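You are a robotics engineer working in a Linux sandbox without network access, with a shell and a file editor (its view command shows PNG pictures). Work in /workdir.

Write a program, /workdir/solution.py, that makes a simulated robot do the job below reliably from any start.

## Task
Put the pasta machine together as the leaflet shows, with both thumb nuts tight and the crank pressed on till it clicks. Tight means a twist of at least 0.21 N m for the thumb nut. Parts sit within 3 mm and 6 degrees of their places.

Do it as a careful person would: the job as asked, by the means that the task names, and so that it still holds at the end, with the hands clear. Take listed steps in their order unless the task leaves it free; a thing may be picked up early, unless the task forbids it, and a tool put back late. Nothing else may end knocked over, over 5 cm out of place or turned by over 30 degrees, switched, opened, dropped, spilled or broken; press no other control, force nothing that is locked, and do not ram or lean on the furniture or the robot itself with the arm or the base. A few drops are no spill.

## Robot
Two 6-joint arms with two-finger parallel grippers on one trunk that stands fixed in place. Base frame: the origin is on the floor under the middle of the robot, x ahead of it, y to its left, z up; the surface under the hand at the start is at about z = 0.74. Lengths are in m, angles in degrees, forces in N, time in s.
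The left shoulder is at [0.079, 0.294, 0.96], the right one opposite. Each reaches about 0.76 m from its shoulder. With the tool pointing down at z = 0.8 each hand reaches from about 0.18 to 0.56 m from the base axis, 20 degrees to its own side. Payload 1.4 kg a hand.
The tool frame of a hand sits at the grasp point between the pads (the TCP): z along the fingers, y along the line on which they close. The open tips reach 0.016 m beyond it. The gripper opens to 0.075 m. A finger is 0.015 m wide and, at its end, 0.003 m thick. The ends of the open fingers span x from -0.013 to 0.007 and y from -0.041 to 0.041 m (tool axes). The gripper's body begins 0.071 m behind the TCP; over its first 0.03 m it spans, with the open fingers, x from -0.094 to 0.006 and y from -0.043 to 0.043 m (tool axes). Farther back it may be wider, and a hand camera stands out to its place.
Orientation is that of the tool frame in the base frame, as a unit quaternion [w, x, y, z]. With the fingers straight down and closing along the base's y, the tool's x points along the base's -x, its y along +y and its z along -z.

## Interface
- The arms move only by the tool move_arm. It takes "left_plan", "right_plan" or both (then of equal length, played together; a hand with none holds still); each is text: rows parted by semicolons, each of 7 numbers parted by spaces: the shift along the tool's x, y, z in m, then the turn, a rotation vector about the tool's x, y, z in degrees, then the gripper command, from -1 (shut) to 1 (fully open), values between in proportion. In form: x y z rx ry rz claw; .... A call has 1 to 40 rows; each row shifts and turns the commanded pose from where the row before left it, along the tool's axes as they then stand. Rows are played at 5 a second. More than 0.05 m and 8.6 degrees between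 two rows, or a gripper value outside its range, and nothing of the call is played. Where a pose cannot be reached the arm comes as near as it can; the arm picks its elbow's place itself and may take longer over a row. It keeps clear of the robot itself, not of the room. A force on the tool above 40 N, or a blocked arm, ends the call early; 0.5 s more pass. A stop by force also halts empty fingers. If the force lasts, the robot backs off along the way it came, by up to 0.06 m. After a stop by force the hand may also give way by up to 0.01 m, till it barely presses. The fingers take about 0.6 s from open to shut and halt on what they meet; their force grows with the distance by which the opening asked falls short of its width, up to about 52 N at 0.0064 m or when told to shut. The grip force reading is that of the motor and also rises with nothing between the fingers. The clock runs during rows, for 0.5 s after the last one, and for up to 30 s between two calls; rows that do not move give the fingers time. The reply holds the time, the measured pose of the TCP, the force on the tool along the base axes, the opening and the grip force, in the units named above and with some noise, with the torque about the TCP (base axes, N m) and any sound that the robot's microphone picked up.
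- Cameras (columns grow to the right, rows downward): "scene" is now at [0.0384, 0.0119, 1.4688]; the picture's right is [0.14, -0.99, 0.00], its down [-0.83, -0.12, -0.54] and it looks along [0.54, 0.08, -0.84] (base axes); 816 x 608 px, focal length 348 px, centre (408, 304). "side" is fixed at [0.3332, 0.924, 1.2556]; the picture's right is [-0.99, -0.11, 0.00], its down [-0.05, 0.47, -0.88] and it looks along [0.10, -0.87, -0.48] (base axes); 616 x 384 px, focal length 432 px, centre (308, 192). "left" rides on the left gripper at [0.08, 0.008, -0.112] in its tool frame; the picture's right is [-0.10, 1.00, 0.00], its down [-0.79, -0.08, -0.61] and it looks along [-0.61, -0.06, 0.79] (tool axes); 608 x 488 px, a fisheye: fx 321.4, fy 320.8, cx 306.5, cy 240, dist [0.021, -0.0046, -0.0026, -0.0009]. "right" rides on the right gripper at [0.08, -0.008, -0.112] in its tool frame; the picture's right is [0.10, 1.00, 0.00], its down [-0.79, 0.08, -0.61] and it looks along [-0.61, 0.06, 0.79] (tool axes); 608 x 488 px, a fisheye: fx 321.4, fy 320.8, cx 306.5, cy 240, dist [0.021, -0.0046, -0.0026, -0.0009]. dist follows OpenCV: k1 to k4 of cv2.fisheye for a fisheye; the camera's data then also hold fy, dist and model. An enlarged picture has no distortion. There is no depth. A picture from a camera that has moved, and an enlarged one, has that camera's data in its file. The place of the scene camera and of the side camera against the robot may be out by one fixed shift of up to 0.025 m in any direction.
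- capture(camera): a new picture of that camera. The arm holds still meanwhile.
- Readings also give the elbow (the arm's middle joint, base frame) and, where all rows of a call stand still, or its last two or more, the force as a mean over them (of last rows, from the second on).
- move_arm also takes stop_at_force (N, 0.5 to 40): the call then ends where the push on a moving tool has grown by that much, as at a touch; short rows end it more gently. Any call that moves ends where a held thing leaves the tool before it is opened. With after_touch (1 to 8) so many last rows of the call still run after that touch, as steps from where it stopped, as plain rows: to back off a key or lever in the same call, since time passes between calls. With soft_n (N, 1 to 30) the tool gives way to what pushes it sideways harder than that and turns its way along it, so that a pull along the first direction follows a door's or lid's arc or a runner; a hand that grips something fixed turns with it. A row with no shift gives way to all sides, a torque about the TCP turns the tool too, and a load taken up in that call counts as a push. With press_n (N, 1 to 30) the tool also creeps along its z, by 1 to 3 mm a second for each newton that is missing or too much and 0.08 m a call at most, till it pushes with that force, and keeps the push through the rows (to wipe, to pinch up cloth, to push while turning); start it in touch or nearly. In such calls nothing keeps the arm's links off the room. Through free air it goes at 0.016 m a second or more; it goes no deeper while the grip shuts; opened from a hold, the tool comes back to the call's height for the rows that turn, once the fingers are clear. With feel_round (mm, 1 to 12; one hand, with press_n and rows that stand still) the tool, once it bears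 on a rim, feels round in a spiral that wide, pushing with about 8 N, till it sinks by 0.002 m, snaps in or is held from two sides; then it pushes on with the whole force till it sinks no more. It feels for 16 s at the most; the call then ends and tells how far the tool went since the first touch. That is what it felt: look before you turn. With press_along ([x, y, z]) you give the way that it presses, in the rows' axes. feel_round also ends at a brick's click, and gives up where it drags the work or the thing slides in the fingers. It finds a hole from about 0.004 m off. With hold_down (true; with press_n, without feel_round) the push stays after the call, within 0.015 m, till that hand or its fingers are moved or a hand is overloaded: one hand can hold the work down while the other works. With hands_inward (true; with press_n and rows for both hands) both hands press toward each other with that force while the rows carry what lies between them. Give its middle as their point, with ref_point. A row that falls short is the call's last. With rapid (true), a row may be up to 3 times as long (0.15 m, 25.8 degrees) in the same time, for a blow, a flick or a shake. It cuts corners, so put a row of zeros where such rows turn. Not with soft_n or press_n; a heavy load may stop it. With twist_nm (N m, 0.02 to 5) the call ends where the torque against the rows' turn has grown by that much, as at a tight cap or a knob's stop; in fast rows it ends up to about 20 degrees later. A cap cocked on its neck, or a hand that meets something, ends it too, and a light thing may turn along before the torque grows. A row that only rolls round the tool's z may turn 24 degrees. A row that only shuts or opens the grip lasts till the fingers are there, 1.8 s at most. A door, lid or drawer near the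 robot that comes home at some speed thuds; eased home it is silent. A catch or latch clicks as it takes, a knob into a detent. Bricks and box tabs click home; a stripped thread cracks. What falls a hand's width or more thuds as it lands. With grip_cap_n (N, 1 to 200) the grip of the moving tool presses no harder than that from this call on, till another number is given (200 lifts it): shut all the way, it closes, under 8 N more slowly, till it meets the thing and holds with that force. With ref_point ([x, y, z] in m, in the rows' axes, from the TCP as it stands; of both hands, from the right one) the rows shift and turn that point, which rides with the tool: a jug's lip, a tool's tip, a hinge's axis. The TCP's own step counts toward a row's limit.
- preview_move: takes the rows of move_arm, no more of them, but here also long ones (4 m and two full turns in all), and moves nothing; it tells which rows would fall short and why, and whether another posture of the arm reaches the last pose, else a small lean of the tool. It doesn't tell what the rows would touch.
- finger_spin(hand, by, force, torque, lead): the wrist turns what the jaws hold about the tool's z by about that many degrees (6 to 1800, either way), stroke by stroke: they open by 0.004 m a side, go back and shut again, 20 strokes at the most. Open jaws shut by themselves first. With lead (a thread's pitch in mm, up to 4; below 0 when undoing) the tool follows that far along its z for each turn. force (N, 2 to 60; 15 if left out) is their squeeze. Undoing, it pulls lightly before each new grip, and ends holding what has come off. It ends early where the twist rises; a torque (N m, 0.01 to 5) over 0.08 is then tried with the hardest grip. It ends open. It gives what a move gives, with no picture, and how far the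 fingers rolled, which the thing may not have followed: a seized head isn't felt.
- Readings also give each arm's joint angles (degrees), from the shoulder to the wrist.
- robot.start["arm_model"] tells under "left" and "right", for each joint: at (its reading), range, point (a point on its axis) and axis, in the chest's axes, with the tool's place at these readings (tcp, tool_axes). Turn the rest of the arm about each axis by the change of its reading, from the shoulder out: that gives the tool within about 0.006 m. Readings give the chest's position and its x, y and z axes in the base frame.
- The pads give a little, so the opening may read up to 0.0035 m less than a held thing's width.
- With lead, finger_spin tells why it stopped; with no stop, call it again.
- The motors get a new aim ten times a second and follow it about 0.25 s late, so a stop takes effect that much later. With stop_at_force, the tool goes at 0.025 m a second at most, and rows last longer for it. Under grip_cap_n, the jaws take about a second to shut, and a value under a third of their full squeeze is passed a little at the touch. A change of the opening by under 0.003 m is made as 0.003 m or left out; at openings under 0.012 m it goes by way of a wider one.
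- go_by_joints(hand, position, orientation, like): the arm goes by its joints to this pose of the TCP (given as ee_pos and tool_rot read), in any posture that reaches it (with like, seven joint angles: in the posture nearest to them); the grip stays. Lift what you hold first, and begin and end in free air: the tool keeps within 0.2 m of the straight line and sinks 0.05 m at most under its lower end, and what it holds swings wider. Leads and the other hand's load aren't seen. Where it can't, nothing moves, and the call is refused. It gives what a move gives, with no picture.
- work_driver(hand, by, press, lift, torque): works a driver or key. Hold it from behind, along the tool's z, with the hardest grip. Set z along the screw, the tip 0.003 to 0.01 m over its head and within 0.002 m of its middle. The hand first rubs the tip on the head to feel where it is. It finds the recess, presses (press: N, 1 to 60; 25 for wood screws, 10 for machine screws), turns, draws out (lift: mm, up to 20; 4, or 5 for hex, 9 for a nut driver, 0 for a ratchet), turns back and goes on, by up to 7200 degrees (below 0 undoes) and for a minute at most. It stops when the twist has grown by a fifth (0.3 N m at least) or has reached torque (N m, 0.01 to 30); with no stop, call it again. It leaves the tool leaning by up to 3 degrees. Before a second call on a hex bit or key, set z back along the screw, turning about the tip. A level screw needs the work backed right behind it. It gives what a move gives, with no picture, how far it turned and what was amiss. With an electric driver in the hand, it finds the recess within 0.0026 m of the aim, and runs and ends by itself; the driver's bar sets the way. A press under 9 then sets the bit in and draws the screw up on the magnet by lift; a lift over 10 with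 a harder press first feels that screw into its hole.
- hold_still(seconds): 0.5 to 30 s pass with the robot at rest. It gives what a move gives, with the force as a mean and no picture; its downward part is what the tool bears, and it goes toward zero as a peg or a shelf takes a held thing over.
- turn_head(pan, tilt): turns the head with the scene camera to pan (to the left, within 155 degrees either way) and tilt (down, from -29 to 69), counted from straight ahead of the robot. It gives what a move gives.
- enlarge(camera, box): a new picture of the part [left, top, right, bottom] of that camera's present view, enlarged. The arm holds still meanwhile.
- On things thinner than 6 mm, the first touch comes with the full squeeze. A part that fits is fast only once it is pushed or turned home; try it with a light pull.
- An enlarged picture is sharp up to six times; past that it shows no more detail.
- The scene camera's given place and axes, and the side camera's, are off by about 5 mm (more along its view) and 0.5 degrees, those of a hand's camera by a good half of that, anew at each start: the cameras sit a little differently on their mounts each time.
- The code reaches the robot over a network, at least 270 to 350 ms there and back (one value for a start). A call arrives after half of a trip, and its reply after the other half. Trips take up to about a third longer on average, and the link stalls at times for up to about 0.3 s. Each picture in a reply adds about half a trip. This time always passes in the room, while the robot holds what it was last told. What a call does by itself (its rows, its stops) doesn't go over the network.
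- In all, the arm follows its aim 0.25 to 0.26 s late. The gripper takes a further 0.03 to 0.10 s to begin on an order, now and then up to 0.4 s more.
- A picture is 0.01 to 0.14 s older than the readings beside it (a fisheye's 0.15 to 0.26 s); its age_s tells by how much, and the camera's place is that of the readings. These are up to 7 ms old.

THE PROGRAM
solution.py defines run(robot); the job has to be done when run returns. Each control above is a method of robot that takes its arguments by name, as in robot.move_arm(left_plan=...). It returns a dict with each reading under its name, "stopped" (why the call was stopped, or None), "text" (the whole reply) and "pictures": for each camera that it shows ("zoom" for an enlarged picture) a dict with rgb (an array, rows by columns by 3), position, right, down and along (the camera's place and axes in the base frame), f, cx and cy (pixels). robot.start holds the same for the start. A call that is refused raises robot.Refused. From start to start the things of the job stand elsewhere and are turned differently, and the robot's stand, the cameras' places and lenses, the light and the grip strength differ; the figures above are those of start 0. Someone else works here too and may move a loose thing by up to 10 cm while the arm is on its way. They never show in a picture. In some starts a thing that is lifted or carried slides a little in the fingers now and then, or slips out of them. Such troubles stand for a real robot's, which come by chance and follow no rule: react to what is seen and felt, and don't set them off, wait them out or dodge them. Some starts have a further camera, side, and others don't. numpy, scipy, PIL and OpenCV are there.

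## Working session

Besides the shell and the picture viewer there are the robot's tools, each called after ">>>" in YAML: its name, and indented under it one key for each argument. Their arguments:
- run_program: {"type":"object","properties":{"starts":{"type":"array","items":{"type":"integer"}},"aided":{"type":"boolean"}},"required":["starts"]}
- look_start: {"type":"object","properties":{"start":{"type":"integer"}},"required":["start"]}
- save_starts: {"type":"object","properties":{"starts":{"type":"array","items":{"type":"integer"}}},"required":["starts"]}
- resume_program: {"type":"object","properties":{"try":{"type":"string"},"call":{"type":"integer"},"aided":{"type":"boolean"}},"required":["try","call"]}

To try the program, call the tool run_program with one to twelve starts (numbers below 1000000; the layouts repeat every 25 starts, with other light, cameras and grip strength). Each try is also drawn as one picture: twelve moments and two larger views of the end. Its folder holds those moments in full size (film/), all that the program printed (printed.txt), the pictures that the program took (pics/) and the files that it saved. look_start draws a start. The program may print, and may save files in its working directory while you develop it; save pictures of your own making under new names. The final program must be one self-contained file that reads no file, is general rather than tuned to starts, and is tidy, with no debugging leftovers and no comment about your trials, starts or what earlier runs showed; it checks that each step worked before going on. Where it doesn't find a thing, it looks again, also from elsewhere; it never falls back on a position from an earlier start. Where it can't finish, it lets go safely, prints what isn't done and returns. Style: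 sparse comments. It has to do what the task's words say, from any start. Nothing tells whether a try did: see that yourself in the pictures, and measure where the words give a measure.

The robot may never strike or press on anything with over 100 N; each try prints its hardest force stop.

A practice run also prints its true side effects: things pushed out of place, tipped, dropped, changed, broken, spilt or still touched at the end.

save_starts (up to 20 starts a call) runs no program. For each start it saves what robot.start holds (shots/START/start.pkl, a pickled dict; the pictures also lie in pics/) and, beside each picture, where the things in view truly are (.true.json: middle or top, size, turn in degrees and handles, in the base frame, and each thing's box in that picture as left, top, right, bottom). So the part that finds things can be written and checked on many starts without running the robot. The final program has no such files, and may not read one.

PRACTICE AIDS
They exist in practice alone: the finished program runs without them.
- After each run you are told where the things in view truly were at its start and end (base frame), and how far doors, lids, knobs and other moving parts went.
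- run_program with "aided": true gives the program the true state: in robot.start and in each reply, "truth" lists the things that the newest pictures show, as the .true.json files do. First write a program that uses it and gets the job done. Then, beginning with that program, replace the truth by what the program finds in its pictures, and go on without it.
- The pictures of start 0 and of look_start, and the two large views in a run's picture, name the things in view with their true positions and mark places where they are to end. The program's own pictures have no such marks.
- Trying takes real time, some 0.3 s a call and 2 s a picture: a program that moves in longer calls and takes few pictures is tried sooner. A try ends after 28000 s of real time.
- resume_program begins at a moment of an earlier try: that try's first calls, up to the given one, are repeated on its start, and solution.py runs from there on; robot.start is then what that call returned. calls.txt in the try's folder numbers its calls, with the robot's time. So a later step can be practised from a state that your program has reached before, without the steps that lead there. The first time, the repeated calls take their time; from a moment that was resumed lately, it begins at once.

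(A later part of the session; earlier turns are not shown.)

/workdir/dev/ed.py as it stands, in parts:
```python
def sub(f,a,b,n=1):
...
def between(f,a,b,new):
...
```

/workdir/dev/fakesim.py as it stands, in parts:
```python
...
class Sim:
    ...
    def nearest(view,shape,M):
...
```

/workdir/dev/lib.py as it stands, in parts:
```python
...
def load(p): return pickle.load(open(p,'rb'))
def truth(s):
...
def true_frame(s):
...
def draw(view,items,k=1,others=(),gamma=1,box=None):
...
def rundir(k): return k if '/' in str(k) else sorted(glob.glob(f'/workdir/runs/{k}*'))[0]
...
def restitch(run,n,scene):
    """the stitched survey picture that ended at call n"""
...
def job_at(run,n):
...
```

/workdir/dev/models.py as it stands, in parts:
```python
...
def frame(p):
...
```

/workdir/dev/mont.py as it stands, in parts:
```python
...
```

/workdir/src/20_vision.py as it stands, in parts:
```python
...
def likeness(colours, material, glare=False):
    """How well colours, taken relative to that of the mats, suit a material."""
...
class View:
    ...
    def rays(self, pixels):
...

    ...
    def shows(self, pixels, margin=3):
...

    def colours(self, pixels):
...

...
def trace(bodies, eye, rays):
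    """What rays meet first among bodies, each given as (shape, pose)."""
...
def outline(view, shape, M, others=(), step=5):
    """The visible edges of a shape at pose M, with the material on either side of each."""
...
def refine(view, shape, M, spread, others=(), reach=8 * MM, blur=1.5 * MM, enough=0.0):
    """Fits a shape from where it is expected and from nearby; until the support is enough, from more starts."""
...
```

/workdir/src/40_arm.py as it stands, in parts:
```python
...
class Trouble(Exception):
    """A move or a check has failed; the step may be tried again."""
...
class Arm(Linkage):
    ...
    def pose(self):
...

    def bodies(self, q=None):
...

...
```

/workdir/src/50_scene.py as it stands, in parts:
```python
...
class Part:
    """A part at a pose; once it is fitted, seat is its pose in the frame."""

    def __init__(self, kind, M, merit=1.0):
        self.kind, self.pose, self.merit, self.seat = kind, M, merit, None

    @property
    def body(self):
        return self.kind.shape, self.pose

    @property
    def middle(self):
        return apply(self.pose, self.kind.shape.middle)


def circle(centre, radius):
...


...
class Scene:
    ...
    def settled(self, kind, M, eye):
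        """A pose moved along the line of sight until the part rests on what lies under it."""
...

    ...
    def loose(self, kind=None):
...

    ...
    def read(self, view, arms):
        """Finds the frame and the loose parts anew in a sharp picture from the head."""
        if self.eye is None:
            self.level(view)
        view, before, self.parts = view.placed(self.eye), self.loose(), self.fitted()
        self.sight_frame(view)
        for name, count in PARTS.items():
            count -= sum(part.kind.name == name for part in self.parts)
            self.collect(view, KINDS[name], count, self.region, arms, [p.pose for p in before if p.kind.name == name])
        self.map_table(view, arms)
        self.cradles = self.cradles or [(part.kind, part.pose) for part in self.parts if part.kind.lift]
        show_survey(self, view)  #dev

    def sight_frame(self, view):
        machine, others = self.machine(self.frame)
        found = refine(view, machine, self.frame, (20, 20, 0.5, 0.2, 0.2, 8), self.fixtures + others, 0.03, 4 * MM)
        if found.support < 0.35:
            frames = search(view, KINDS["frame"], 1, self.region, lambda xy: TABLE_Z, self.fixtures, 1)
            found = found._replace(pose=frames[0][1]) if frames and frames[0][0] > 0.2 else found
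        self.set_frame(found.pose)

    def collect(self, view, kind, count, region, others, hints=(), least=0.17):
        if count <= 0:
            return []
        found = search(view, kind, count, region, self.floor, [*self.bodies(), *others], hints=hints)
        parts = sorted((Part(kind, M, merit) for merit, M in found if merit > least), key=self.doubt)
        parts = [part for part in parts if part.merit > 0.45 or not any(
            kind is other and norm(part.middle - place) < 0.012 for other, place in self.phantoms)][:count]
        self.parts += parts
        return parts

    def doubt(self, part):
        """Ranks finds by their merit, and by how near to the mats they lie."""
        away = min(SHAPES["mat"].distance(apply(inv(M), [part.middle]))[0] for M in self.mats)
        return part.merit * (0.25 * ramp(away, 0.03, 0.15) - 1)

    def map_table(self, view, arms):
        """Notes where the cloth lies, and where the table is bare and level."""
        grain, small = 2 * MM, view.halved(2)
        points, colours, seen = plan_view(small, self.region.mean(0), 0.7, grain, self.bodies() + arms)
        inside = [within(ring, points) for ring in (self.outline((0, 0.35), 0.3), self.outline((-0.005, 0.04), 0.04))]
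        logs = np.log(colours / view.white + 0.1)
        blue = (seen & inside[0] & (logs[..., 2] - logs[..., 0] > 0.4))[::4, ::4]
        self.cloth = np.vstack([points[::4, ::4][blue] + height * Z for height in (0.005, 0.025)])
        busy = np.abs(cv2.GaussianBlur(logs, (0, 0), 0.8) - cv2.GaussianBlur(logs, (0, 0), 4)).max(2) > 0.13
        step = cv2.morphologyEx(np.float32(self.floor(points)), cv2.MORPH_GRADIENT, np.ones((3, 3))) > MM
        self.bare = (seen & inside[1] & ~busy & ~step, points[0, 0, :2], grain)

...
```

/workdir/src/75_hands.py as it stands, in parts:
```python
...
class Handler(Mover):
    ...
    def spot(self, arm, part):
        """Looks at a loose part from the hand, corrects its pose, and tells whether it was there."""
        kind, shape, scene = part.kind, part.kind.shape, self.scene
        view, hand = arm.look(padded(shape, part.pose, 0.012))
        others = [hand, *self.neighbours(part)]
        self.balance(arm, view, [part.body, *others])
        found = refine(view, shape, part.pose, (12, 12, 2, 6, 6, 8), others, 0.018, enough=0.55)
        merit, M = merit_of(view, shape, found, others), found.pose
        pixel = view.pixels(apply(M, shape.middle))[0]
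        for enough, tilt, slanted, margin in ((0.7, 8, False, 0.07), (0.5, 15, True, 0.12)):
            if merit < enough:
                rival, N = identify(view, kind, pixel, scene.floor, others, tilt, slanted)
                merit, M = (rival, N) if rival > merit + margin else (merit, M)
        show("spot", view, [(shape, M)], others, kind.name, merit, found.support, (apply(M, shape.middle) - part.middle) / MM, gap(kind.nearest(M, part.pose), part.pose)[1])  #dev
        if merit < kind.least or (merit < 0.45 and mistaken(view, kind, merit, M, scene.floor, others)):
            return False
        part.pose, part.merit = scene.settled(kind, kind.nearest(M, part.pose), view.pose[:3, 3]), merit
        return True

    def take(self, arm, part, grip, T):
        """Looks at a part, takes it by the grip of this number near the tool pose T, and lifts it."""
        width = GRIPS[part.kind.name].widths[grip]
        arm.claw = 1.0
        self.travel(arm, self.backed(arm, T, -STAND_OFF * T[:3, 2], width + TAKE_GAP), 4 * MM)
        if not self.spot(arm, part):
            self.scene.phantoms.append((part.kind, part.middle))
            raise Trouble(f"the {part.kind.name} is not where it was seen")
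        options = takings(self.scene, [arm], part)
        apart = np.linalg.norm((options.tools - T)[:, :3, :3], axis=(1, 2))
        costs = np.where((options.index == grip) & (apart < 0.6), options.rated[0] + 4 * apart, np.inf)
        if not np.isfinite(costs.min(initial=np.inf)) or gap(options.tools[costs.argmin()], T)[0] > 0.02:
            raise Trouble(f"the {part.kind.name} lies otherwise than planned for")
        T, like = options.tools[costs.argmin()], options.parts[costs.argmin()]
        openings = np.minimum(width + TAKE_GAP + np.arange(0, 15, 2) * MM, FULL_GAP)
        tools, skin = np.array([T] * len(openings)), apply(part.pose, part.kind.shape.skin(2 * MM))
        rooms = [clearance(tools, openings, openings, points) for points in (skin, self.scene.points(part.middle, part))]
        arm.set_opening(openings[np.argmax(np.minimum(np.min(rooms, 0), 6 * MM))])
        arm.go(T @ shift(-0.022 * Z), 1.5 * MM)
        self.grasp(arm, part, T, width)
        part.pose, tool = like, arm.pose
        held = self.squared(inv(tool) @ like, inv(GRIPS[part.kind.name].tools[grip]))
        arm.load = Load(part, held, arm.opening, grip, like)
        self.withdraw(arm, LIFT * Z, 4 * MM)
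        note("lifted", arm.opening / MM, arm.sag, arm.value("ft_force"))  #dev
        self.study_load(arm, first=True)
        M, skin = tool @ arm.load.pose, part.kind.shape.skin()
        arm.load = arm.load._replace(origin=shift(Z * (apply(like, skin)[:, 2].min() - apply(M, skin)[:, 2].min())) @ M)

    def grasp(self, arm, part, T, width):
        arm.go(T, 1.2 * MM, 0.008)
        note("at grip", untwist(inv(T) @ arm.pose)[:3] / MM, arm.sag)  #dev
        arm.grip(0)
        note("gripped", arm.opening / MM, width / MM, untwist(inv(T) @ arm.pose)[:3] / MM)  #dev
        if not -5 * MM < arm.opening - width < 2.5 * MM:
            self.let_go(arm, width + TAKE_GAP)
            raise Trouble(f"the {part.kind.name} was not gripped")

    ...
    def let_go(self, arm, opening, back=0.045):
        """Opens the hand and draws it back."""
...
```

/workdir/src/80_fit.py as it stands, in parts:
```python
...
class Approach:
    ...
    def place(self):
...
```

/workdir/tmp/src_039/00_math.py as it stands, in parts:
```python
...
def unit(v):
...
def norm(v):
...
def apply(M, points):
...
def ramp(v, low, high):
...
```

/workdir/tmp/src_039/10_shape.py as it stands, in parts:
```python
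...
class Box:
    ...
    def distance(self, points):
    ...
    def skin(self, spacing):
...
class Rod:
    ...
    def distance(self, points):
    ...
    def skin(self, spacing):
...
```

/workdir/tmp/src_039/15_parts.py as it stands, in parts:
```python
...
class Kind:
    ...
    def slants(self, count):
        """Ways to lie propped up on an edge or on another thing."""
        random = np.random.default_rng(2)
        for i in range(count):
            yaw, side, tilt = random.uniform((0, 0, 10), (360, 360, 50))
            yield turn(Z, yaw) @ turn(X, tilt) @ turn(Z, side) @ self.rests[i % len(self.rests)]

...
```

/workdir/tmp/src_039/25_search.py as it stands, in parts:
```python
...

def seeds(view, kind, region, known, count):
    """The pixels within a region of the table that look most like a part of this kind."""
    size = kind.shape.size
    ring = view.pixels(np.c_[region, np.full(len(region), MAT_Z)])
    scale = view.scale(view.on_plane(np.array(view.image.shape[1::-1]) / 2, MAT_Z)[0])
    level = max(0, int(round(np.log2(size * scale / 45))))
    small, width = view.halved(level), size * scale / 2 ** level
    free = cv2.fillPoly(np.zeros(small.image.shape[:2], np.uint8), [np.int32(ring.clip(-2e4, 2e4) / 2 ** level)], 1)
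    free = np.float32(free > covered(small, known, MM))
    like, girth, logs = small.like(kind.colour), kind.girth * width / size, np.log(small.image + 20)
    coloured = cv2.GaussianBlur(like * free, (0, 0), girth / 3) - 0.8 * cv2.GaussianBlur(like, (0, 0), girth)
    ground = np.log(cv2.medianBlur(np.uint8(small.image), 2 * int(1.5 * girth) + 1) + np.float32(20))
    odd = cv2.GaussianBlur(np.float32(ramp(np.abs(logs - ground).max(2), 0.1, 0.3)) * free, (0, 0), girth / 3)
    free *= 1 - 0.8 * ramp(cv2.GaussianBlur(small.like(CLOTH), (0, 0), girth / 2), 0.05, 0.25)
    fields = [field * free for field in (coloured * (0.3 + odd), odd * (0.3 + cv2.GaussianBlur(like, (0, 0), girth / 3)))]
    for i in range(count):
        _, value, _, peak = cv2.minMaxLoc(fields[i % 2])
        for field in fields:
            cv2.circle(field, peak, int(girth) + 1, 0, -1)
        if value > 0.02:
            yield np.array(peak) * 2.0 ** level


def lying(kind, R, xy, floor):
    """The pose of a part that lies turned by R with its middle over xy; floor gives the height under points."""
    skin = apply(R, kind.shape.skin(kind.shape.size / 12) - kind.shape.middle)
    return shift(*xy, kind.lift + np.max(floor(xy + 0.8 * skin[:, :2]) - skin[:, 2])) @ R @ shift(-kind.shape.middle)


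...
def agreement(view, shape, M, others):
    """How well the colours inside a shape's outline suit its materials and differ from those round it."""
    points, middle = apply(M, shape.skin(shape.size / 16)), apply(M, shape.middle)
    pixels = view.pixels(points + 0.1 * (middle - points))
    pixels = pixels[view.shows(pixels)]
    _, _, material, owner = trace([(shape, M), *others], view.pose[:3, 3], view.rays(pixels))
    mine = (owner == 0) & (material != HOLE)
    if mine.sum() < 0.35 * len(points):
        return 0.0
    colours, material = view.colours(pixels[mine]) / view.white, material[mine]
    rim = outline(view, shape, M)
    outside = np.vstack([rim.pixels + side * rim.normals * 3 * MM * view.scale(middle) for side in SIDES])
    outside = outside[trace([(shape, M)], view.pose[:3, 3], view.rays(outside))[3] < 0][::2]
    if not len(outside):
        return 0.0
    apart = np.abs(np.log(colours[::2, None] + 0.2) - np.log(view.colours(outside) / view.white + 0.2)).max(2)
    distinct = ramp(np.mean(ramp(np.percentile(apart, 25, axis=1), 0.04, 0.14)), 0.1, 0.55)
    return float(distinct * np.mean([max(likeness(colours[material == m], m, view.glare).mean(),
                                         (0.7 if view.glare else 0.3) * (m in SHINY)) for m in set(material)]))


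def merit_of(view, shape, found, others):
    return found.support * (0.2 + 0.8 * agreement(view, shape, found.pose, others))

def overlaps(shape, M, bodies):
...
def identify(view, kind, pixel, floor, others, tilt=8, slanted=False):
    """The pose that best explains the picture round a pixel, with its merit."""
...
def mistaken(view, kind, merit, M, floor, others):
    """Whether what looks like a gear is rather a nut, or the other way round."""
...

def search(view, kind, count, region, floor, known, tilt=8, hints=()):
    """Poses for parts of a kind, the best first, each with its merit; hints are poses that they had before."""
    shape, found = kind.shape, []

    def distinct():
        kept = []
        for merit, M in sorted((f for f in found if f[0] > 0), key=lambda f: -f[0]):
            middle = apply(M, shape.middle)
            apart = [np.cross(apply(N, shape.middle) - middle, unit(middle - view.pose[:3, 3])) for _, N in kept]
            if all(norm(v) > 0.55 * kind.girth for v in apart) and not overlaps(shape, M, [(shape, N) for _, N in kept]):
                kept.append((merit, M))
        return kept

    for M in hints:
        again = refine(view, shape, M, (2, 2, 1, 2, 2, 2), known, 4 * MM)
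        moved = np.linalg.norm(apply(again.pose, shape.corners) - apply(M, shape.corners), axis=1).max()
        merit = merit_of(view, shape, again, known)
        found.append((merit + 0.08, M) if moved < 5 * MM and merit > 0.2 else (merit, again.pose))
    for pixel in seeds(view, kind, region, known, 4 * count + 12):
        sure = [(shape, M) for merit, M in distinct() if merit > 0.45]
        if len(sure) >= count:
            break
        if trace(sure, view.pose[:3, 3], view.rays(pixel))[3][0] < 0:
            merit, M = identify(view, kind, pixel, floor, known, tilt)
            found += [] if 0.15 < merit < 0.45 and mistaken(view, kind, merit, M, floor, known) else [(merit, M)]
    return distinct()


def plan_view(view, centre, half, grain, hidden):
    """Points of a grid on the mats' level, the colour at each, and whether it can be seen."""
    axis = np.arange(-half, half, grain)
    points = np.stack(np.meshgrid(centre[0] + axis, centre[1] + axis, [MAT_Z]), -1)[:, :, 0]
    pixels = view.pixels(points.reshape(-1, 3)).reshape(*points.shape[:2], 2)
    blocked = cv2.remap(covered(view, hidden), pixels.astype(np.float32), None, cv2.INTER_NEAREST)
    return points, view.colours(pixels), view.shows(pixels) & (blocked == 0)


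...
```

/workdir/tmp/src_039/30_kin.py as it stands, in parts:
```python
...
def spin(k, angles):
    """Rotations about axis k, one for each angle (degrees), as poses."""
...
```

```bash
cd /workdir; cat src/65_plan.py
```

```text
# ---------------------------------------------------------------- choosing grips

RELAY, STAND_OFF, LIFT = 8.0, 0.06, 0.035
TILTS = (15, 0, 30, -15, 45, -30)


def lean_of(tools):
    return np.degrees(np.arccos(np.clip(-tools[..., 2, 2], -1, 1)))


def reach_costs(arm, tools, away):
    """The cost of tool poses for an arm, which also has to back off from them along the tool and by away."""
    margins, moved = arm.solve(tools)[1], tools.copy()
    moved[..., :3, 3] += away
    for others in (moved, tools @ shift(-0.7 * STAND_OFF * Z)):
        ok = margins > 2
        margins[ok] = np.minimum(margins[ok], arm.solve(others[ok])[1])
    return np.where(margins > 2, 4 * (1 - ramp(margins, 2, 16)) ** 2, np.inf)


def room_costs(room, least):
    return np.where(room > least, 2.5 * (1 - ramp(room, least, least + 5 * MM)) ** 2, np.inf)


class Options:
    """Ways to hold a part at one pose: tool poses, each with its grip's number and a cost."""

    def __init__(self, kind, M, turns, askew=False):
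        self.grips, variants, extras = GRIPS[kind.name], [], []
        square = M @ turns[:, None] @ self.grips.tools @ shift(0.01 * Z)
        for tilt, yaw in itertools.product((0, -10, 10), (0, -12, 12, -24, 24)) if askew else [(0, 0)]:
            tools = square @ turn(X, tilt)
            tools[..., :3, :3] = turn(Z, yaw)[:3, :3] @ tools[..., :3, :3]
            variants.append(tools @ shift(-0.01 * Z))
            extras.append((tilt / 7) ** 2 + (yaw / 10) ** 2)
        tools = np.array(variants)
        variant, turned, index = np.indices(tools.shape[:3])
        costs = self.grips.costs[index] + (lean_of(tools) / 40) ** 2 + np.array(extras)[variant]
        keep = lean_of(tools) < 63
        self.tools, self.index, self.costs, self.parts = tools[keep], index[keep], costs[keep], (M @ turns)[turned[keep]]

    @property
    def widths(self):
        return self.grips.widths[self.index]

    def add(self, costs):
        self.costs = self.costs + costs
        return self.only(np.isfinite(self.costs))

    def only(self, keep):
        self.tools, self.index, self.costs, self.parts = (a[keep] for a in (self.tools, self.index, self.costs, self.parts))
        return self

    def over(self, floor, shape):
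        """Raises the fingers clear of a floor, and keeps the ways in which both still bite on the part."""
        points = extremes(self.tools, self.widths + TAKE_GAP)
        heights = points[..., 2] - floor(points)
        rise = np.maximum(2.5 * MM - heights[:, :8].min(1), 0)
        self.tools[:, 2, 3] += rise
        pads = np.array([(0, side, z * MM, 1) for side in SIDES for z in (13.5, 10, 6)])[None].repeat(len(rise), 0)
        pads[..., 1] *= self.widths[:, None] / 2 - 3 * MM
        pads = pads @ (np.linalg.inv(self.parts) @ self.tools).transpose(0, 2, 1)
        bite = shape.distance(pads[..., :3].reshape(-1, 3)).reshape(-1, 2, 3).min(2).max(1) < 0.3 * MM
        costs = (rise / (2.5 * MM)) ** 2 + room_costs(heights[:, 8:].min(1), 4 * MM)
        return self.add(np.where(bite & (rise < 6 * MM), costs, np.inf))

    def moved(self, M):
        other = copy.copy(self)
        other.tools, other.parts = M @ self.tools, M @ self.parts
        return other

    def rate(self, arms, away, extra=0):
        self.rated = np.array([self.costs + reach_costs(arm, self.tools, away) for arm in arms]) + extra
        self.holds = np.full((len(arms), len(self.grips.costs)), np.inf)
        for hold, rated in zip(self.holds, self.rated):
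            np.minimum.at(hold, self.index, rated)
        return self

    def best(self, hold):
        return int(np.argmin(np.where(self.index == hold[1], self.rated[hold[0]], np.inf)))


def table_options(scene, arms, kind, M, without, askew=False):
    """Ways to take a part that lies at M, or to lay it there."""
    options = Options(kind, M, kind.turns, askew).over(scene.floor, kind.shape)
    options.only(np.any([arm.solve(options.tools)[1] > 2 for arm in arms], 0))
    points = scene.points(apply(M, kind.shape.middle), without)
    for away, back, extra, least in ((0, 0, 0, 1.5), (0, STAND_OFF, 1, 4), (0, 0.6 * STAND_OFF, 0, 3), (LIFT, 0, 0, 1.5)):
        tools, wide = shift(away * Z) @ options.tools @ shift(-back * Z), np.minimum(options.widths + TAKE_GAP + extra, FULL_GAP)
        options.add(room_costs(clearance(tools, options.widths, wide, points), least * MM) / (1 + 2 * bool(away or back)))
    return options.add(scene.shunned(options.tools)).rate(arms, LIFT * Z)


def points_round(bodies, place):
    """Points on bodies that are given in the frame's axes."""
    return gather([(shape, shift(TABLE_Z * Z) @ M) for shape, M in bodies], place + TABLE_Z * Z, 0.075, 0.27) - TABLE_Z * Z


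def seat_options(seat, bodies):
    """Ways to hold a part in its seat among the bodies that are there already, all in the frame's axes."""
    options = Options(seat.kind, seat.pose, seat.turns).over(lambda points: 0, seat.kind.shape)
    options.only(np.abs(options.tools[:, 2, 1]) < 0.55)
    if seat.kind.name == "nut":
        options.add((lean_of(options.tools) / 20) ** 2)
    points = points_round(bodies, seat.pose[:3, 3])
    for away, back in ((0, 0), (seat.entry + 0.014, 0), (0.5 * seat.entry, 0), (0, 0.02), (0, 0.04)):
        tools = shift(away * seat.way) @ options.tools @ shift(-back * Z)
        room = clearance(tools, options.widths, options.widths + FREE_GAP * (not away), points)
        options.add(room_costs(room, 0.5 * MM) / (1 + 5 * bool(away or back)))
    return options


def lowered(arm, tools, cranks, tilt, share, points):
    """Tool poses once the crank has gone a share of its way to hanging, with its handle slipping in the fingers so that
    the hand turns by that share of tilt only; and which of them are free."""
    rolls, handle = np.degrees(np.arctan2(cranks[..., 2, 1], cranks[..., 2, 2])), shift(0, 0, -THROW * MM)
    grips = handle @ spin(0, (rolls - np.sign(rolls) * tilt) * share) @ inv(handle) @ np.linalg.inv(cranks) @ tools
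    tools, skin = cranks @ spin(0, -rolls * share) @ grips, SHAPES["crank"].skin(2 * MM)
    free = (arm.solve(tools)[1] > 2) & (extremes(tools, 0.04)[..., 2].min(1) > MAT_Z + 2 * MM)
    free[free] = clearance(grips[free], 0.021, 0.04, skin[skin[:, 0] < 26 * MM]) > MM
    free[free] = clearance(tools[free], 0.021, 0.04, points) > 5 * MM
    return tools, free


class Pokes:
    """Tool poses, in the frame's axes, at which the finger tips push on a point (mm), or on either side of it."""

    def __init__(self, points, force, bodies, opening=0):
        self.force, self.opening, way, self.tools = force, opening, unit(force), np.zeros((0, 4, 4))
        leans, rolls = (range(15, 91, 15), (0, 180)) if opening else (range(0, 46, 15), range(0, 360, 30))
        turns = np.array([swing(Z, way) @ turn(Z, side) @ turn(Y, lean) @ turn(Z, roll) for lean in leans
                          for side in range(0, 360, 30 if lean else 360) for roll in rolls])
        turns = turns[lean_of(turns) < (63 if opening else 180)]
        tips = TIP + np.clip(4 * way @ turns[:, :3, :3], -1, 1) * (6.5 * MM, 3 * MM, 0)
        for point in np.array(points) * MM:
            tools = shift(point) @ turns @ np.array([shift(-tip) for tip in tips])
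            around = points_round(bodies, point)
            room = clearance(shift(-8 * MM * way) @ tools, opening, opening, around)
            free = (room > 5 * MM) & (extremes(tools, opening)[..., 2].min(1) > 0.02)
            self.tools = np.vstack([self.tools, tools[free]])

    def costs(self, arm, frames, fixtures, step=1):
        """The cost of each tool pose at each pose of the frame; the soft joints must not give too far."""
        tools = frames[:, None] @ self.tools[::step]
        costs = reach_costs(arm, tools, np.zeros(3))
        reached = np.isfinite(costs)
        q = arm.solve(tools[reached])[0]
        give = arm.deflection(q, (frames[:, :3, :3] @ self.force)[np.nonzero(reached)[0]], TIP)
        travel = np.linalg.norm((arm.forward(q + give) - arm.forward(q))[:, :3, 3], axis=1)
        strain = np.maximum(np.abs(give).max(1, initial=0) / 14, travel / 0.095)
        costs[reached] += 3 * strain ** 3 + 9 * (arm.margin(q + give) < 1) + 40 * (1 - ramp(arm.room(q, fixtures), 0, 0.04)) ** 2
        return costs + bool(self.opening) * (lean_of(tools) / 40) ** 2


class Depots:
    """Places to lay a part down on its way, to change the grip or the hand."""

    def __init__(self, scene, arms, part, avoid=()):
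        kind, poses, holds, room = part.kind, [], [], scene.bare_room(part, avoid)
        grid = np.stack(np.meshgrid(*map(np.arange, scene.region.min(0), scene.region.max(0), [0.012] * 2)), -1).reshape(-1, 2)
        grid = grid[room(grid) > 0.016]
        for R in kind.attitudes(15):
            M = lying(kind, R, np.zeros(2), lambda points: -kind.lift)
            options = Options(kind, M, kind.turns).over(lambda points: 0, kind.shape).add(unsteady(kind, R))
            rooms = np.minimum(room(grid[:, None] + apply(M, kind.shape.skin(10 * MM))[:, :2]).min(1), 0.03)
            for _ in range(16 if len(options.costs) else 0):
                if rooms.max(initial=0) < 6 * MM:
                    break
                xy = grid[rooms.argmax()]
                place = shift(*xy, scene.floor(xy))
                poses.append(place @ M)
                holds.append(options.moved(place).rate(arms, LIFT * Z).holds + 0.01 / rooms.max())
                rooms[np.linalg.norm(grid - xy, axis=1) < 0.065] = 0
        self.scene, self.arms, self.part, self.checked = scene, arms, part, {}
        for other, M in scene.cradles:
            for N in (M, M @ turn(Z, 180)) if other.shape.girth == kind.shape.girth and not overlaps(
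                    kind.shape, M, scene.bodies(part)) else ():
                self.checked[len(poses)] = table_options(scene, arms, kind, N, part)
                holds.append(self.checked[len(poses)].holds)
                poses.append(N)
        self.poses, self.holds = poses, np.reshape(holds, (len(poses), len(arms), len(GRIPS[kind.name].costs)))

    def check(self, i):
        """Rates a place anew, with regard to the things round it."""
        options = self.checked[i] = table_options(self.scene, self.arms, self.part.kind, self.poses[i], self.part)
        self.holds[i] = np.maximum(self.holds[i], options.holds + unsteady(self.part.kind, self.poses[i]))

    def spread(self, holds):
        """The costs of holds after each further lay-down."""
        stages = [holds]
        for _ in range(3 if self.poses else 0):
            stages.append(((stages[-1] + self.holds).min((1, 2))[:, None, None] + self.holds).min(0) + RELAY)
        return np.array(stages)


def unsteady(kind, R):
    """What a way to lie costs because the part may roll off or topple."""
    if kind.round and angle(R[:3, :3] @ kind.axis, Z) % 179 > 1:
        return 12
    return 1.5 * (kind.name == "block" and R[2, 2] > 0.9)


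Leg = namedtuple("Leg", "cost hold depot")


def first_leg(scene, arms, part, start, goal):
    """The cheapest way from the holds at the start to those at the goal: its first hold, and where that ends."""
    direct = start + goal
    if direct.min() < RELAY + 3 or not np.isfinite(start.min() + goal.min()):
        return Leg(direct.min(), np.unravel_index(direct.argmin(), direct.shape), None)
    depots = Depots(scene, arms, part)
    while True:
        stages = depots.spread(goal)
        totals = stages + start
        count, *hold = np.unravel_index(totals.argmin(), totals.shape)
        chain, held = [], tuple(hold)
        for stage in stages[:count][::-1] if np.isfinite(totals.min()) else ():
            onward = depots.holds + stage
            chain.append(int(np.argmin(onward.min((1, 2)) + depots.holds[:, held[0], held[1]])))
            held = np.unravel_index(onward[chain[-1]].argmin(), stage.shape)
        unchecked = set(chain) - set(depots.checked)
        if not unchecked:
            return Leg(totals.min(), tuple(hold), depots.checked[chain[0]] if chain else None)
        for i in unchecked:
            depots.check(i)


def leg_aside(scene, arms, part, start, goal, avoid):
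    """The cheapest way to lay a part down away from some places, if possible so that it can go on to its goal."""
    depots = Depots(scene, arms, part, avoid)
    while depots.poses:
        onward = np.minimum((depots.holds + depots.spread(goal).min(0)).min((1, 2)), 40)
        totals = depots.holds + start + onward[:, None, None]
        i, *hold = np.unravel_index(totals.argmin(), totals.shape)
        if i in depots.checked or not np.isfinite(totals.min()):
            return Leg(totals.min(), tuple(hold), depots.checked.get(i))
        depots.check(i)
    return Leg(np.inf, None, None)
```

```bash
cd /workdir; sed -n 1,284p src/20_vision.py | awk 'NR>=95' 
```

```text
        ok = np.all((pixels > margin) & (pixels < np.array(self.image.shape[1::-1]) - 1 - margin), axis=-1)
        return ok & (np.linalg.norm((pixels - self.centre) / self.focal, axis=-1) < (9 if self.dist is None else 1.03))

    def colours(self, pixels):
        maps = pixels.reshape(len(pixels), -1, 2).astype(np.float32)
        found = cv2.remap(self.image, maps, None, cv2.INTER_LINEAR, borderMode=cv2.BORDER_REPLICATE)
        return found.reshape(*pixels.shape[:-1], 3)

    def like(self, material):
        if material not in self.cache:
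            self.cache[material] = likeness(self.image / self.white, material, self.glare)
        return self.cache[material]

    def ridges(self):
        """How much of an edge there is near each pixel, for eight directions of its normal."""
        if "ridges" not in self.cache:
            gx, gy = (cv2.Sobel(self.image, cv2.CV_32F, a, 1 - a, scale=0.25) for a in (1, 0))
            xx, yy, xy = ((a * b).sum(2) for a, b in ((gx, gx), (gy, gy), (gx, gy)))
            layers = []
            for phi in np.arange(8) * np.pi / 4:
                lead = np.maximum((xx - yy) * np.float32(np.cos(phi)) + xy * np.float32(2 * np.sin(phi)), 0)
                layer = (lead / (xx + yy + 1e-3)) ** 2 * lead / (lead + np.float32((4 * self.noise) ** 2))
                layers.append((layer + cv2.dilate(layer, np.ones((3, 3), np.uint8))) / 2)
            self.cache["ridges"] = np.array(layers)
        return self.cache["ridges"]


def trace(bodies, eye, rays):
    """What rays meet first among bodies, each given as (shape, pose)."""
    depth, normal = np.full(len(rays), np.inf), np.zeros_like(rays)
    material, owner = np.full(len(rays), OTHER), np.full(len(rays), -1)
    for index, (shape, M) in enumerate(bodies):
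        t, n, m = shape.cast(apply(inv(M), eye), rays @ M[:3, :3])
        nearer = t < depth
        depth[nearer], normal[nearer], material[nearer], owner[nearer] = t[nearer], n[nearer], m[nearer], index
    return depth, normal, material, owner


Outline = namedtuple("Outline", "points pixels normals materials weights")


def outline(view, shape, M, others=(), step=5):
    """The visible edges of a shape at pose M, with the material on either side of each."""
    eye, scale = view.pose[:3, 3], view.scale(apply(M, shape.middle))
    points, tangents = shape.edges(apply(inv(M), eye), np.clip(step / scale, shape.size / 70, shape.size / 12))
    seen = apply(M, points)
    pixels = view.pixels(seen)
    along = view.pixels(apply(M, points + 1e-4 * tangents)) - pixels
    length = np.linalg.norm(along, axis=1) / (1e-4 * scale)
    keep = view.shows(pixels) & (length > 0.2)
    points, pixels, distance = points[keep], pixels[keep], np.linalg.norm(seen[keep] - eye, axis=1)
    normals = unit(along[keep] @ [[0, 1], [-1, 0]])
    reach = normals * ((0.6 * MM + shape.size / 300) * view.focal[0] / distance)[:, None]
    found = trace([(shape, M), *others], eye, view.rays(np.vstack([pixels - reach, pixels + reach])))
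    depth, normal, material, owner = (a.reshape(2, len(points), *a.shape[1:]) for a in found)
    behind = np.minimum(depth - distance, 1)
    own = (owner == 0) & (np.abs(behind) < 7 * MM)
    contrast = material[0] != material[1]
    crease = (np.abs((normal[0] * normal[1]).sum(1)) < 0.8) | (np.abs(behind[0] - behind[1]) > 7 * MM)
    weights = np.minimum(length[keep], 1) * np.where(contrast, 1, np.where(material[0] == BLACK, 0.15 + 0.25 * view.glare, 0.5))
    keep = own.any(0) & (own | (behind > -2 * MM)).all(0) & (contrast | crease)
    return Outline(points[keep], pixels[keep], normals[keep], material.T[keep], weights[keep])


# ---------------------------------------------------------------- fitting shapes to pictures

def peaks(profiles):
    a, b, c = profiles[:, :-2], profiles[:, 1:-1], profiles[:, 2:]
    peak = (b > a) & (b >= c)
    return peak, np.where(peak, 0.5 * (a - c) / np.minimum(a - 2 * b + c, -1e-6), 0)


def sides(line):
    """For each telling material, the outline points that border it, and on which side it lies."""
    for material in COLOURED:
        sign = np.diff((line.materials == material).astype(int), axis=1)[:, 0]
        rows = np.flatnonzero(sign * (line.materials.min(1) == material))
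        if len(rows):
            yield material, rows, sign[rows]


def edge_candidates(view, line, reach):
    """Offsets along each outline point's normal at which an edge lies, and how well each suits."""
    steps = np.arange(-reach - 3, reach + 4)
    pixels = line.pixels[:, None] + steps[None, :, None] * line.normals[:, None]
    aside = 1.5 * (line.normals @ [[0, -1], [1, 0]])[:, None]
    left, middle, right = (view.colours(pixels + k * aside) for k in (-1, 0, 1))
    colours = (left + middle + right) / 3
    slope = np.linalg.norm(colours[:, 3:-1] - colours[:, 1:-3], axis=2)
    across = np.linalg.norm(right - left, axis=2)[:, 3:-3] / 1.5
    peak, offsets = peaks(slope)
    power = slope[:, 1:-1] ** 2
    faintest = 3 * view.noise * np.clip(colours[:, 3:-3].mean(2) / 90, 0.45, 1)
    suits = peak * power / (power + faintest ** 2) * (power / (power + across ** 2 + 1e-6)) ** 2
    for material, rows, sign in sides(line):
        like = likeness(colours[rows] / view.white, material)
        rise = sign[:, None] * (like[:, 4:] + like[:, 3:-1] - like[:, 1:-3] - like[:, :-4]) / 2
        peak, finer = peaks(rise)
        rise = rise[:, 1:-1]
        untinted = 0.7 if view.glare and material in SHINY else 0.35
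        plain, tinted = suits[rows] * np.clip(untinted + 0.9 * rise, 0.1, 1), 0.7 * peak * np.maximum(rise, 0) ** 2
        tinted *= cv2.dilate(plain, np.ones((1, 5), np.uint8)) < 0.6
        suits[rows], offsets[rows] = np.maximum(plain, tinted), np.where(tinted > plain, finer, offsets[rows])
    return steps[3:-3] + offsets, suits


def nudged(M, middle, step):
    centre, R = apply(M, middle), expm(step[3:])
    return pose(R, centre + step[:3] - R @ centre) @ M


Fit = namedtuple("Fit", "pose support length")


def fit(view, shape, M, spread, others=(), blur=2 * MM, finest=0.2 * MM, anchor=None):
    """Draws a shape onto the picture's edges; spread (3 x mm, 3 x degrees) says how far it may lie from anchor."""
    anchor = M if anchor is None else anchor
    prior = np.diag((np.array(spread) * ([MM] * 3 + [np.pi / 180] * 3)) ** -2.0)
    scale = view.scale(apply(M, shape.middle))
    finest = max(finest, shape.roughness, 0.9 / scale)
    stages = np.geomspace(max(blur, finest), finest, 2 + int(1.5 * np.log2(max(blur / finest, 1))))
    for width in stages:
        level = max(0, int(np.log2(width * scale / 1.2)))
        small, sigma = view.halved(level), width * scale / 2 ** level
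        line = outline(small, shape, M, others)
        if len(line.points) < 8:
            return Fit(M, 0.0, 0.0)
        offsets, suits = edge_candidates(small, line, int(3 * sigma) + 2)
        J = np.stack([((small.pixels(apply(nudged(M, shape.middle, 1e-5 * e), line.points)) - line.pixels)
                       * line.normals).sum(1) / 1e-5 for e in np.eye(6)], 1)
        away = np.r_[apply(M, shape.middle) - apply(anchor, shape.middle), logm(M @ inv(anchor))]
        step = np.zeros(6)
        for _ in range(6):
            shares = suits * np.exp(-0.5 * ((offsets - (J @ step)[:, None]) / sigma) ** 2)
            total = shares.sum(1)
            weights = 0.3 * line.weights * total / (total + 0.15) / sigma ** 2
            information = J.T @ (J * weights[:, None])
            aims = (shares * offsets).sum(1) / (total + 1e-9)
            step = np.linalg.solve(information + prior, J.T @ (weights * aims) - prior @ away)
        M = nudged(M, shape.middle, step)
    return Fit(M, float(np.average(shares.max(1), weights=line.weights)), line.weights.sum())


def slide(view, shape, M, reach, others=(), grain=None):
    """The best place for a shape within reach of M, by shifts in the picture alone, and its score."""
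    centre = apply(M, shape.middle)
    small = view.halved(int(round(np.log2((grain or min(shape.size / 45, shape.girth / 12)) * view.scale(centre)))))
    line = outline(small, shape, M, others, step=2.5)
    if len(line.points) < 8:
        return M, 0.0
    n = int(reach * small.scale(centre)) + 1
    moves = np.mgrid[-n:n + 1, -n:n + 1].reshape(2, -1).T
    moves = moves[np.hypot(*moves.T) <= n]
    height, width = small.image.shape[:2]

    def under(layer, pixels, first=0):
        x, y = np.round(pixels).astype(np.int32).T
        index = (first * height + y) * width + x
        return layer.take(index[None] + (moves[:, 1] * width + moves[:, 0])[:, None], mode="clip")

    bins = np.round(np.arctan2(line.normals[:, 1], line.normals[:, 0]) * 8 / np.pi).astype(np.int32) % 8
    suits = under(small.ridges(), line.pixels, bins)
    for material, rows, sign in sides(line):
        inward = 1.4 * sign[:, None] * line.normals[rows]
        rise = np.subtract(*(under(small.like(material), line.pixels[rows] + k * inward) for k in (1, -1)))
        suits[:, rows] = np.maximum(suits[:, rows] * np.clip(0.35 + 0.9 * rise, 0.1, 1), 0.8 * rise)
    scores = suits @ line.weights / line.weights.sum()
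    ray = small.rays(small.pixels(centre) + moves[scores.argmax()])[0]
    eye = view.pose[:3, 3]
    return shift(eye + ray * norm(centre - eye) - centre) @ M, float(scores.max())


def refine(view, shape, M, spread, others=(), reach=8 * MM, blur=1.5 * MM, enough=0.0):
    """Fits a shape from where it is expected and from nearby; until the support is enough, from more starts."""
    random, scale = np.random.default_rng(1), np.array(spread) * ([MM] * 3 + [np.pi / 180] * 3)

    def worth(found):
        away = np.r_[apply(found.pose, shape.middle) - apply(M, shape.middle), logm(found.pose @ inv(M))]
        return (found.support - 0.2) * found.length / np.sqrt(usual) - 0.03 * min(norm(away / scale), 7) ** 2

    fits = [fit(view, shape, start, spread, others, blur, anchor=M) for start in (M, slide(view, shape, M, reach, others)[0])]
    usual = max(8, *(found.length for found in fits))
    best = max(fits, key=worth)
    for i in range(36):
        if best.support >= enough:
            break
        start = nudged((M, best.pose)[i % 2], shape.middle, scale * random.normal(size=6))
        start = slide(view, shape, start, reach, others)[0]
        best = max(best, fit(view, shape, start, spread, others, 2 * blur, anchor=M), key=worth)
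    return best
```

```bash
cd /workdir; cat dev/t_scene.py | head -40; cat > /tmp/a.py <<'E'
from lib import *
for run,n in (('040_start73',526),('040_start54',437)):
    job=job_at(run,n); sc=job.scene
    v=restitch(run,n,sc)
    t=time.time(); sc.read(v,[]); print(time.time()-t)
    for p in sc.loose():
        shape,M=p.body; others=sc.bodies(p)
        points, middle = apply(M, shape.skin(shape.size / 16)), apply(M, shape.middle)
        pixels = v.pixels(points + 0.1 * (middle - points)); pixels = pixels[v.shows(pixels)]
        _, _, material, owner = trace([(shape, M), *others], v.pose[:3, 3], v.rays(pixels))
        print(p.kind.name,round(p.merit,2),p.middle.round(3),round(((owner==0)&(material!=HOLE)).sum()/len(points),2), len(outline(v,shape,M,others).points), len(outline(v,shape,M).points))
    print(sc.region, [M[:2,3] for M in sc.mats])
E
sed -i '1a import time' /tmp/a.py; ./py /tmp/a.py
```

```text
from lib import *
from multiprocessing import Pool
cv2.setNumThreads(1)
def one(s):
    p,m=mosaic(s); sc=Scene(); t=time.time(); ok=sc.find_bench(p); v=View(m,sc.white)
    px=v.pixels(np.c_[np.tile(sc.region,(2,1)),np.repeat([TABLE_Z,TABLE_Z+.1],4)]); lo=np.maximum(px.min(0),0).astype(int)//16*16; hi=px.max(0).astype(int)
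    v.image=v.image[lo[1]:hi[1],lo[0]:hi[0]].copy(); v.centre=v.centre-lo; sc.read(v,[]); v=v.placed(sc.eye); C=true_frame(s)@inv(sc.frame); errs=[]; worst=0
    for t_ in truth(s):
        k=[k for k in PARTS if k in t_['name']]
        if k:
            d=min([norm(apply(C,p.middle)-t_['centre']) for p in sc.parts if p.kind.name==k[0]]+[9])
            if d>.009: errs.append((k[0][:5],int(d*1e3)))
            else: worst=max(worst,d)
    low=' '.join(f'{k[:2]}{100*min([p.merit for p in sc.loose(KINDS[k])]+[9]):.0f}' for k in PARTS)
    print(s,ok,len(sc.parts),'%.0fs'%(time.time()-t),low,round(worst*1e3,1),errs,flush=True)
    im=draw(v,[p.body for p in sc.parts]+[(SHAPES['mat'],M) for M in sc.mats],1,[(FRAME,sc.frame)]+sc.fixtures,.75)
    cv2.imwrite(f'/workdir/tmp/parts{s}.png',im[...,::-1]); pickle.dump(sc,open(f'/workdir/data/scene{s}.pkl','wb'))
if __name__=='__main__': Pool(2).map(one,eval(sys.argv[1]),1)
15.472599029541016
guard 0.72 [ 0.577 -0.379  0.769] 0.99 472 472
feed table 0.3 [ 0.383 -0.325  0.763] 0.97 173 173
crank 0.35 [0.179 0.358 0.751] 0.49 120 151
nut 0.53 [0.183 0.248 0.754] 0.46 26 68
nut 0.47 [0.183 0.101 0.754] 0.47 28 49
[[ 0.1749 -0.6447]
 [ 0.7343 -0.6431]
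 [ 0.7309  0.577 ]
 [ 0.1716  0.5754]] [array([ 0.4113, -0.3585]), array([0.4111, 0.2959])]
7.400195598602295
guard 0.47 [0.686 0.179 0.818] 1.0 542 542
feed table 0.68 [0.468 0.205 0.763] 0.97 179 179
crank 0.5 [0.56  0.099 0.76 ] 0.95 170 170
nut 0.64 [0.503 0.044 0.757] 0.98 55 55
nut 0.67 [-0.163  0.536  0.754] 0.48 22 22
[[ 0.5663 -0.1897]
 [ 0.9556  0.2021]
 [ 0.1103  1.0421]
 [-0.279   0.6503]] [array([0.5319, 0.1772]), array([0.0856, 0.6226])]
```

```bash
cd /workdir; cp -r src tmp/src_040; cat dev/ed.py; cat > /tmp/a.py <<'E'
from ed import *
sub('25_search','''def seeds(view, kind, region, known, count):
    """The pixels within a region of the table that look most like a part of this kind."""''','''def on_a_line(field, peak, step):
    """Whether a peak of a field is only a bit of some long edge."""
    reach = spin(2, np.arange(0, 180, 2))[:, None, :2, 0] * step * np.array([[-2], [-1], [1], [2]])
    x, y = np.clip(np.int32(peak + reach), 0, np.array(field.shape[::-1]) - 1).T
    return field[y, x].min(0).max() > 0.5 * field[peak[::-1]]


def seeds(view, kind, region, known):
    """The pixels within a region of the table that look most like a part of this kind, the likeliest first."""''')
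between('25_search','''    for i in range(count):
        _, value, _, peak''','''def lying(''','''    whole = [field.copy() for field in fields]
    for i in range(150):
        _, value, _, peak = cv2.minMaxLoc(fields[i % 2])
        for field in fields:
            cv2.circle(field, peak, int(girth) + 1, 0, -1)
        if value > 0.02 and not on_a_line(whole[i % 2], peak, 0.8 * width):
            yield np.array(peak) * 2.0 ** level


''')
sub('25_search','''    if mine.sum() < 0.35 * len(points):
        return 0.0
''','''    shown = ramp(mine.sum() / len(points), 0.3, 0.75)
    if not shown:
        return 0.0
''')
sub('25_search','''    return float(distinct * np.mean([max(likeness(colours[material == m], m, view.glare).mean(),
                                         (0.7 if view.glare else 0.3) * (m in SHINY)) for m in set(material)]))


def merit_of(view, shape, found, others):
    return found.support * (0.2 + 0.8 * agreement(view, shape, found.pose, others))''','''    suited = np.mean([max(likeness(colours[material == m], m, view.glare).mean(), (0.7 if view.glare else 0.3) * (m in SHINY))
                      for m in set(material)])
    return float(shown * (0.2 + 0.8 * distinct * suited))


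def merit_of(view, shape, found, others):
    return found.support * agreement(view, shape, found.pose, others)''')
sub('25_search','''"""How well the colours inside a shape's outline suit its materials and differ from those round it."""''','''"""How much of a shape shows, and how well the colours there suit its materials and differ from those round it."""''')
sub('25_search','''def search(view, kind, count, region, floor, known, tilt=8, hints=()):
    """Poses for parts of a kind, the best first, each with its merit; hints are poses that they had before."""''','''def seen_again(view, shape, M, known):
    """The merit of a pose that a part had before, and its pose now: the same one if it seems not to have moved."""
    again = refine(view, shape, M, (2, 2, 1, 2, 2, 2), known, 4 * MM)
    moved = np.linalg.norm(apply(again.pose, shape.corners) - apply(M, shape.corners), axis=1).max()
    merit = merit_of(view, shape, again, known)
    return (merit + 0.08, M) if moved < 5 * MM and merit > 0.17 else (merit, again.pose)


def search(view, kind, count, region, floor, known, tilt=8, hints=(), trust=lambda M: 1):
    """Poses for parts of a kind, the best first, each with its merit; hints are poses that they had before."""''')
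between('25_search','''    shape, found = kind.shape, []

    def distinct''','''def plan_view(''','''    shape, found = kind.shape, [seen_again(view, kind.shape, M, known) for M in hints]

    def distinct():
        kept = []
        for merit, M in sorted(((merit * trust(M), M) for merit, M in found if merit > 0), key=lambda f: -f[0]):
            middle = apply(M, shape.middle)
            apart = [np.cross(apply(N, shape.middle) - middle, unit(middle - view.pose[:3, 3])) for _, N in kept]
            if all(norm(v) > 0.55 * kind.girth for v in apart) and not overlaps(shape, M, [(shape, N) for _, N in kept]):
                kept.append((merit, M))
        return kept

    for pixel in itertools.islice(seeds(view, kind, region, known), 4 * count + 12):
        sure = [(shape, M) for merit, M in distinct() if merit > 0.45]
        if len(sure) >= count:
            break
        if trace(sure, view.pose[:3, 3], view.rays(pixel))[3][0] < 0:
            merit, M = identify(view, kind, pixel, floor, known, tilt)
            found += [] if 0.15 < merit < 0.45 and mistaken(view, kind, merit, M, floor, known) else [(merit, M)]
    return distinct()


''')
sub('50_scene','''    """A part at a pose; once it is fitted, seat is its pose in the frame."""''','''    """A part at a pose, checked if a hand's camera gave it; once it is fitted, seat is its pose in the frame."""''')
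sub('50_scene','''self.kind, self.pose, self.merit, self.seat = kind, M, merit, None''','''self.kind, self.pose, self.merit, self.checked, self.seat = kind, M, merit, False, None''')
sub('50_scene','''        for name, count in PARTS.items():
            count -= sum(part.kind.name == name for part in self.parts)
''','''        for name, count in PARTS.items():
            self.parts += [p for p in before if p.kind.name == name and p.checked and self.unmoved(view, p, arms)]
            count -= sum(part.kind.name == name for part in self.parts)
''')
sub('50_scene','''    def sight_frame(self, view):''','''    def unmoved(self, view, part, others):
        """Whether a picture shows a part where it was, or cannot show that place."""
        skin, eye, known = apply(part.pose, part.kind.shape.skin()), view.pose[:3, 3], [*self.bodies(), *others]
        hidden = trace(known, eye, unit(skin - eye))[0] < np.linalg.norm(skin - eye, axis=1)
        return hidden.mean() > 0.4 or seen_again(view, *part.body, known)[1] is part.pose

    def sight_frame(self, view):''')
between('50_scene','''        found = search(view, kind, count, region, self.floor, [*self.bodies(), *others], hints=hints)''','''        self.parts += parts
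        return parts''','''        found = search(view, kind, count, region, self.floor, [*self.bodies(), *others], 8, hints, lambda M: self.trust(kind, M))
        parts = [Part(kind, M, merit) for merit, M in found[:count] if merit > least]
''')
between('50_scene','''    def doubt(self, part):''','''    def map_table(''','''    def trust(self, kind, M):
        """A find counts for less far from the mats, and where a hand has looked for it in vain."""
        middle = apply(M, kind.shape.middle)
        away = min(SHAPES["mat"].distance(apply(inv(N), [middle]))[0] for N in self.mats)
        vain = sum(kind is other and norm(middle - place) < 0.015 for other, place in self.phantoms)
        return (1 - 0.25 * ramp(away, 0.03, 0.15)) * 0.5 ** vain

''')
sub('75_hands','''        if merit < kind.least or (merit < 0.45 and mistaken(view, kind, merit, M, scene.floor, others)):
            return False
        part.pose, part.merit = scene.settled(kind, kind.nearest(M, part.pose), view.pose[:3, 3]), merit
        return True
''','''        part.checked = merit > kind.least and not (merit < 0.45 and mistaken(view, kind, merit, M, scene.floor, others))
        if part.checked:
            part.pose, part.merit = scene.settled(kind, kind.nearest(M, part.pose), view.pose[:3, 3]), merit
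        else:
            scene.phantoms.append((kind, part.middle))
        return part.checked
''')
sub('75_hands','''            self.scene.phantoms.append((part.kind, part.middle))
            raise Trouble(f"the {part.kind.name} is not where''','''            raise Trouble(f"the {part.kind.name} is not where''')
E
./py /tmp/a.py; grep -n "hints\|\.doubt\|seeds(" src/*.py | cut -c1-160
```

```text
def sub(f,a,b,n=1):
    f=f if f.startswith('/') else '/workdir/src/'+f+'.py'*(not f.endswith('.py'))
    s=open(f).read(); assert a in s,(f,a); open(f,'w').write(s.replace(a,b,n))
def between(f,a,b,new):
    f=f if f.startswith('/') else '/workdir/src/'+f+'.py'*(not f.endswith('.py'))
    s=open(f).read(); i=s.index(a); j=s.index(b,i+1) if b else len(s); open(f,'w').write(s[:i]+new+s[j:])
src/25_search.py:20:def seeds(view, kind, region, known):
src/25_search.py:125:def search(view, kind, count, region, floor, known, tilt=8, hints=(), trust=lambda M: 1):
src/25_search.py:126:    """Poses for parts of a kind, the best first, each with its merit; hints are poses that they had before."""
src/25_search.py:127:    shape, found = kind.shape, [seen_again(view, kind.shape, M, known) for M in hints]
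src/25_search.py:138:    for pixel in itertools.islice(seeds(view, kind, region, known), 4 * count + 12):
src/50_scene.py:174:    def collect(self, view, kind, count, region, others, hints=(), least=0.17):
src/50_scene.py:177:        found = search(view, kind, count, region, self.floor, [*self.bodies(), *others], 8, hints, lambda M: self.trust(kind, M))
```

```bash
cd /workdir; cat > /tmp/a.py <<'E'
from ed import *
between('75_hands','''        part.checked = merit > kind.least and not''','''    def take(''','''        there = merit > kind.least and not (merit < 0.45 and mistaken(view, kind, merit, M, scene.floor, others))
        part.checked = there and merit > kind.least + 0.12
        if there:
            part.pose, part.merit = scene.settled(kind, kind.nearest(M, part.pose), view.pose[:3, 3]), merit
        if not part.checked:
            scene.phantoms.append((kind, part.middle))
        return there

''')
sub('75_hands','''            self.let_go(arm, width + TAKE_GAP)
            raise Trouble(f"the {part.kind.name} was not gripped")''','''            part.checked = False
            self.let_go(arm, width + TAKE_GAP)
            raise Trouble(f"the {part.kind.name} was not gripped")''')
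E
./py /tmp/a.py; cat > dev/t_survey.py <<'E'
from lib import *
from multiprocessing import Pool
cv2.setNumThreads(1)
def first_survey(run):
    return int(next(l for l in open(rundir(run)+'/log.txt') if ' SURVEY ' in l).split()[0])
def one(run):
    s=int(run.split('start')[1])%25; n=first_survey(run); sc=job_at(run,0).scene
    sc.parts=[]; sc.phantoms=[]; v=restitch(run,n,sc); t=time.time(); sc.read(v,[]); C=true_frame(s)@inv(sc.frame); errs=[]
    ref=[([k for k in PARTS if k in t_['name']],t_['centre']) for t_ in truth(s)]
    ref=[(k[0],c) for k,c in ref if k]
    if os.path.exists(f'/workdir/data/scene{s}.pkl'):
        o=load(f'/workdir/data/scene{s}.pkl'); D=true_frame(s)@inv(o.frame); have={k for k,_ in ref}
        ref+=[(p.kind.name,apply(D,p.middle)) for p in o.parts if p.kind.name not in have]
    for k,c in ref:
        d=min([norm(apply(C,p.middle)-c) for p in sc.parts if p.kind.name==k]+[9])
        if d>.009: errs.append((k[:5],int(d*1e3)))
    low=' '.join(f'{k[:2]}{100*min([p.merit for p in sc.loose(KINDS[k])]+[9]):.0f}' for k in PARTS)
    print(run,s,len(sc.parts),'%.0fs'%(time.time()-t),low,errs,flush=True)
    im=draw(v,[p.body for p in sc.parts],1,[(FRAME,sc.frame)]+sc.fixtures,.75)
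    cv2.imwrite(f'/workdir/tmp/sv_{run}.jpg',im[...,::-1]); pickle.dump(sc,open(f'/workdir/tmp/sv_{run}.pkl','wb'))
if __name__=='__main__':
    runs=sorted(d.split('/')[-1] for p in sys.argv[1].split(',') for d in glob.glob(f'/workdir/runs/{p}*'))
    Pool(2).map(one,runs,1)
E
cd dev; grep -n "^import" lib.py | head -3; timeout 570 python3 t_survey.py 038,039,040
```

```text
1:import sys,glob,pickle,json,time
38:import copyregmultiprocessing.pool.RemoteTraceback: 
"""
Traceback (most recent call last):
  File "/workdir/dev/t_survey.py", line 11, in one
    if os.path.exists(f'/workdir/data/scene{s}.pkl'):
       ^^
NameError: name 'os' is not defined. Did you mean: 's'? Or did you forget to import 'os'?
"""

The above exception was the direct cause of the following exception:

Traceback (most recent call last):
  File "/workdir/dev/t_survey.py", line 23, in <module>
    Pool(2).map(one,runs,1)
    ~~~~~~~~~~~^^^^^^^^^^^^
NameError: name 'os' is not defined
```

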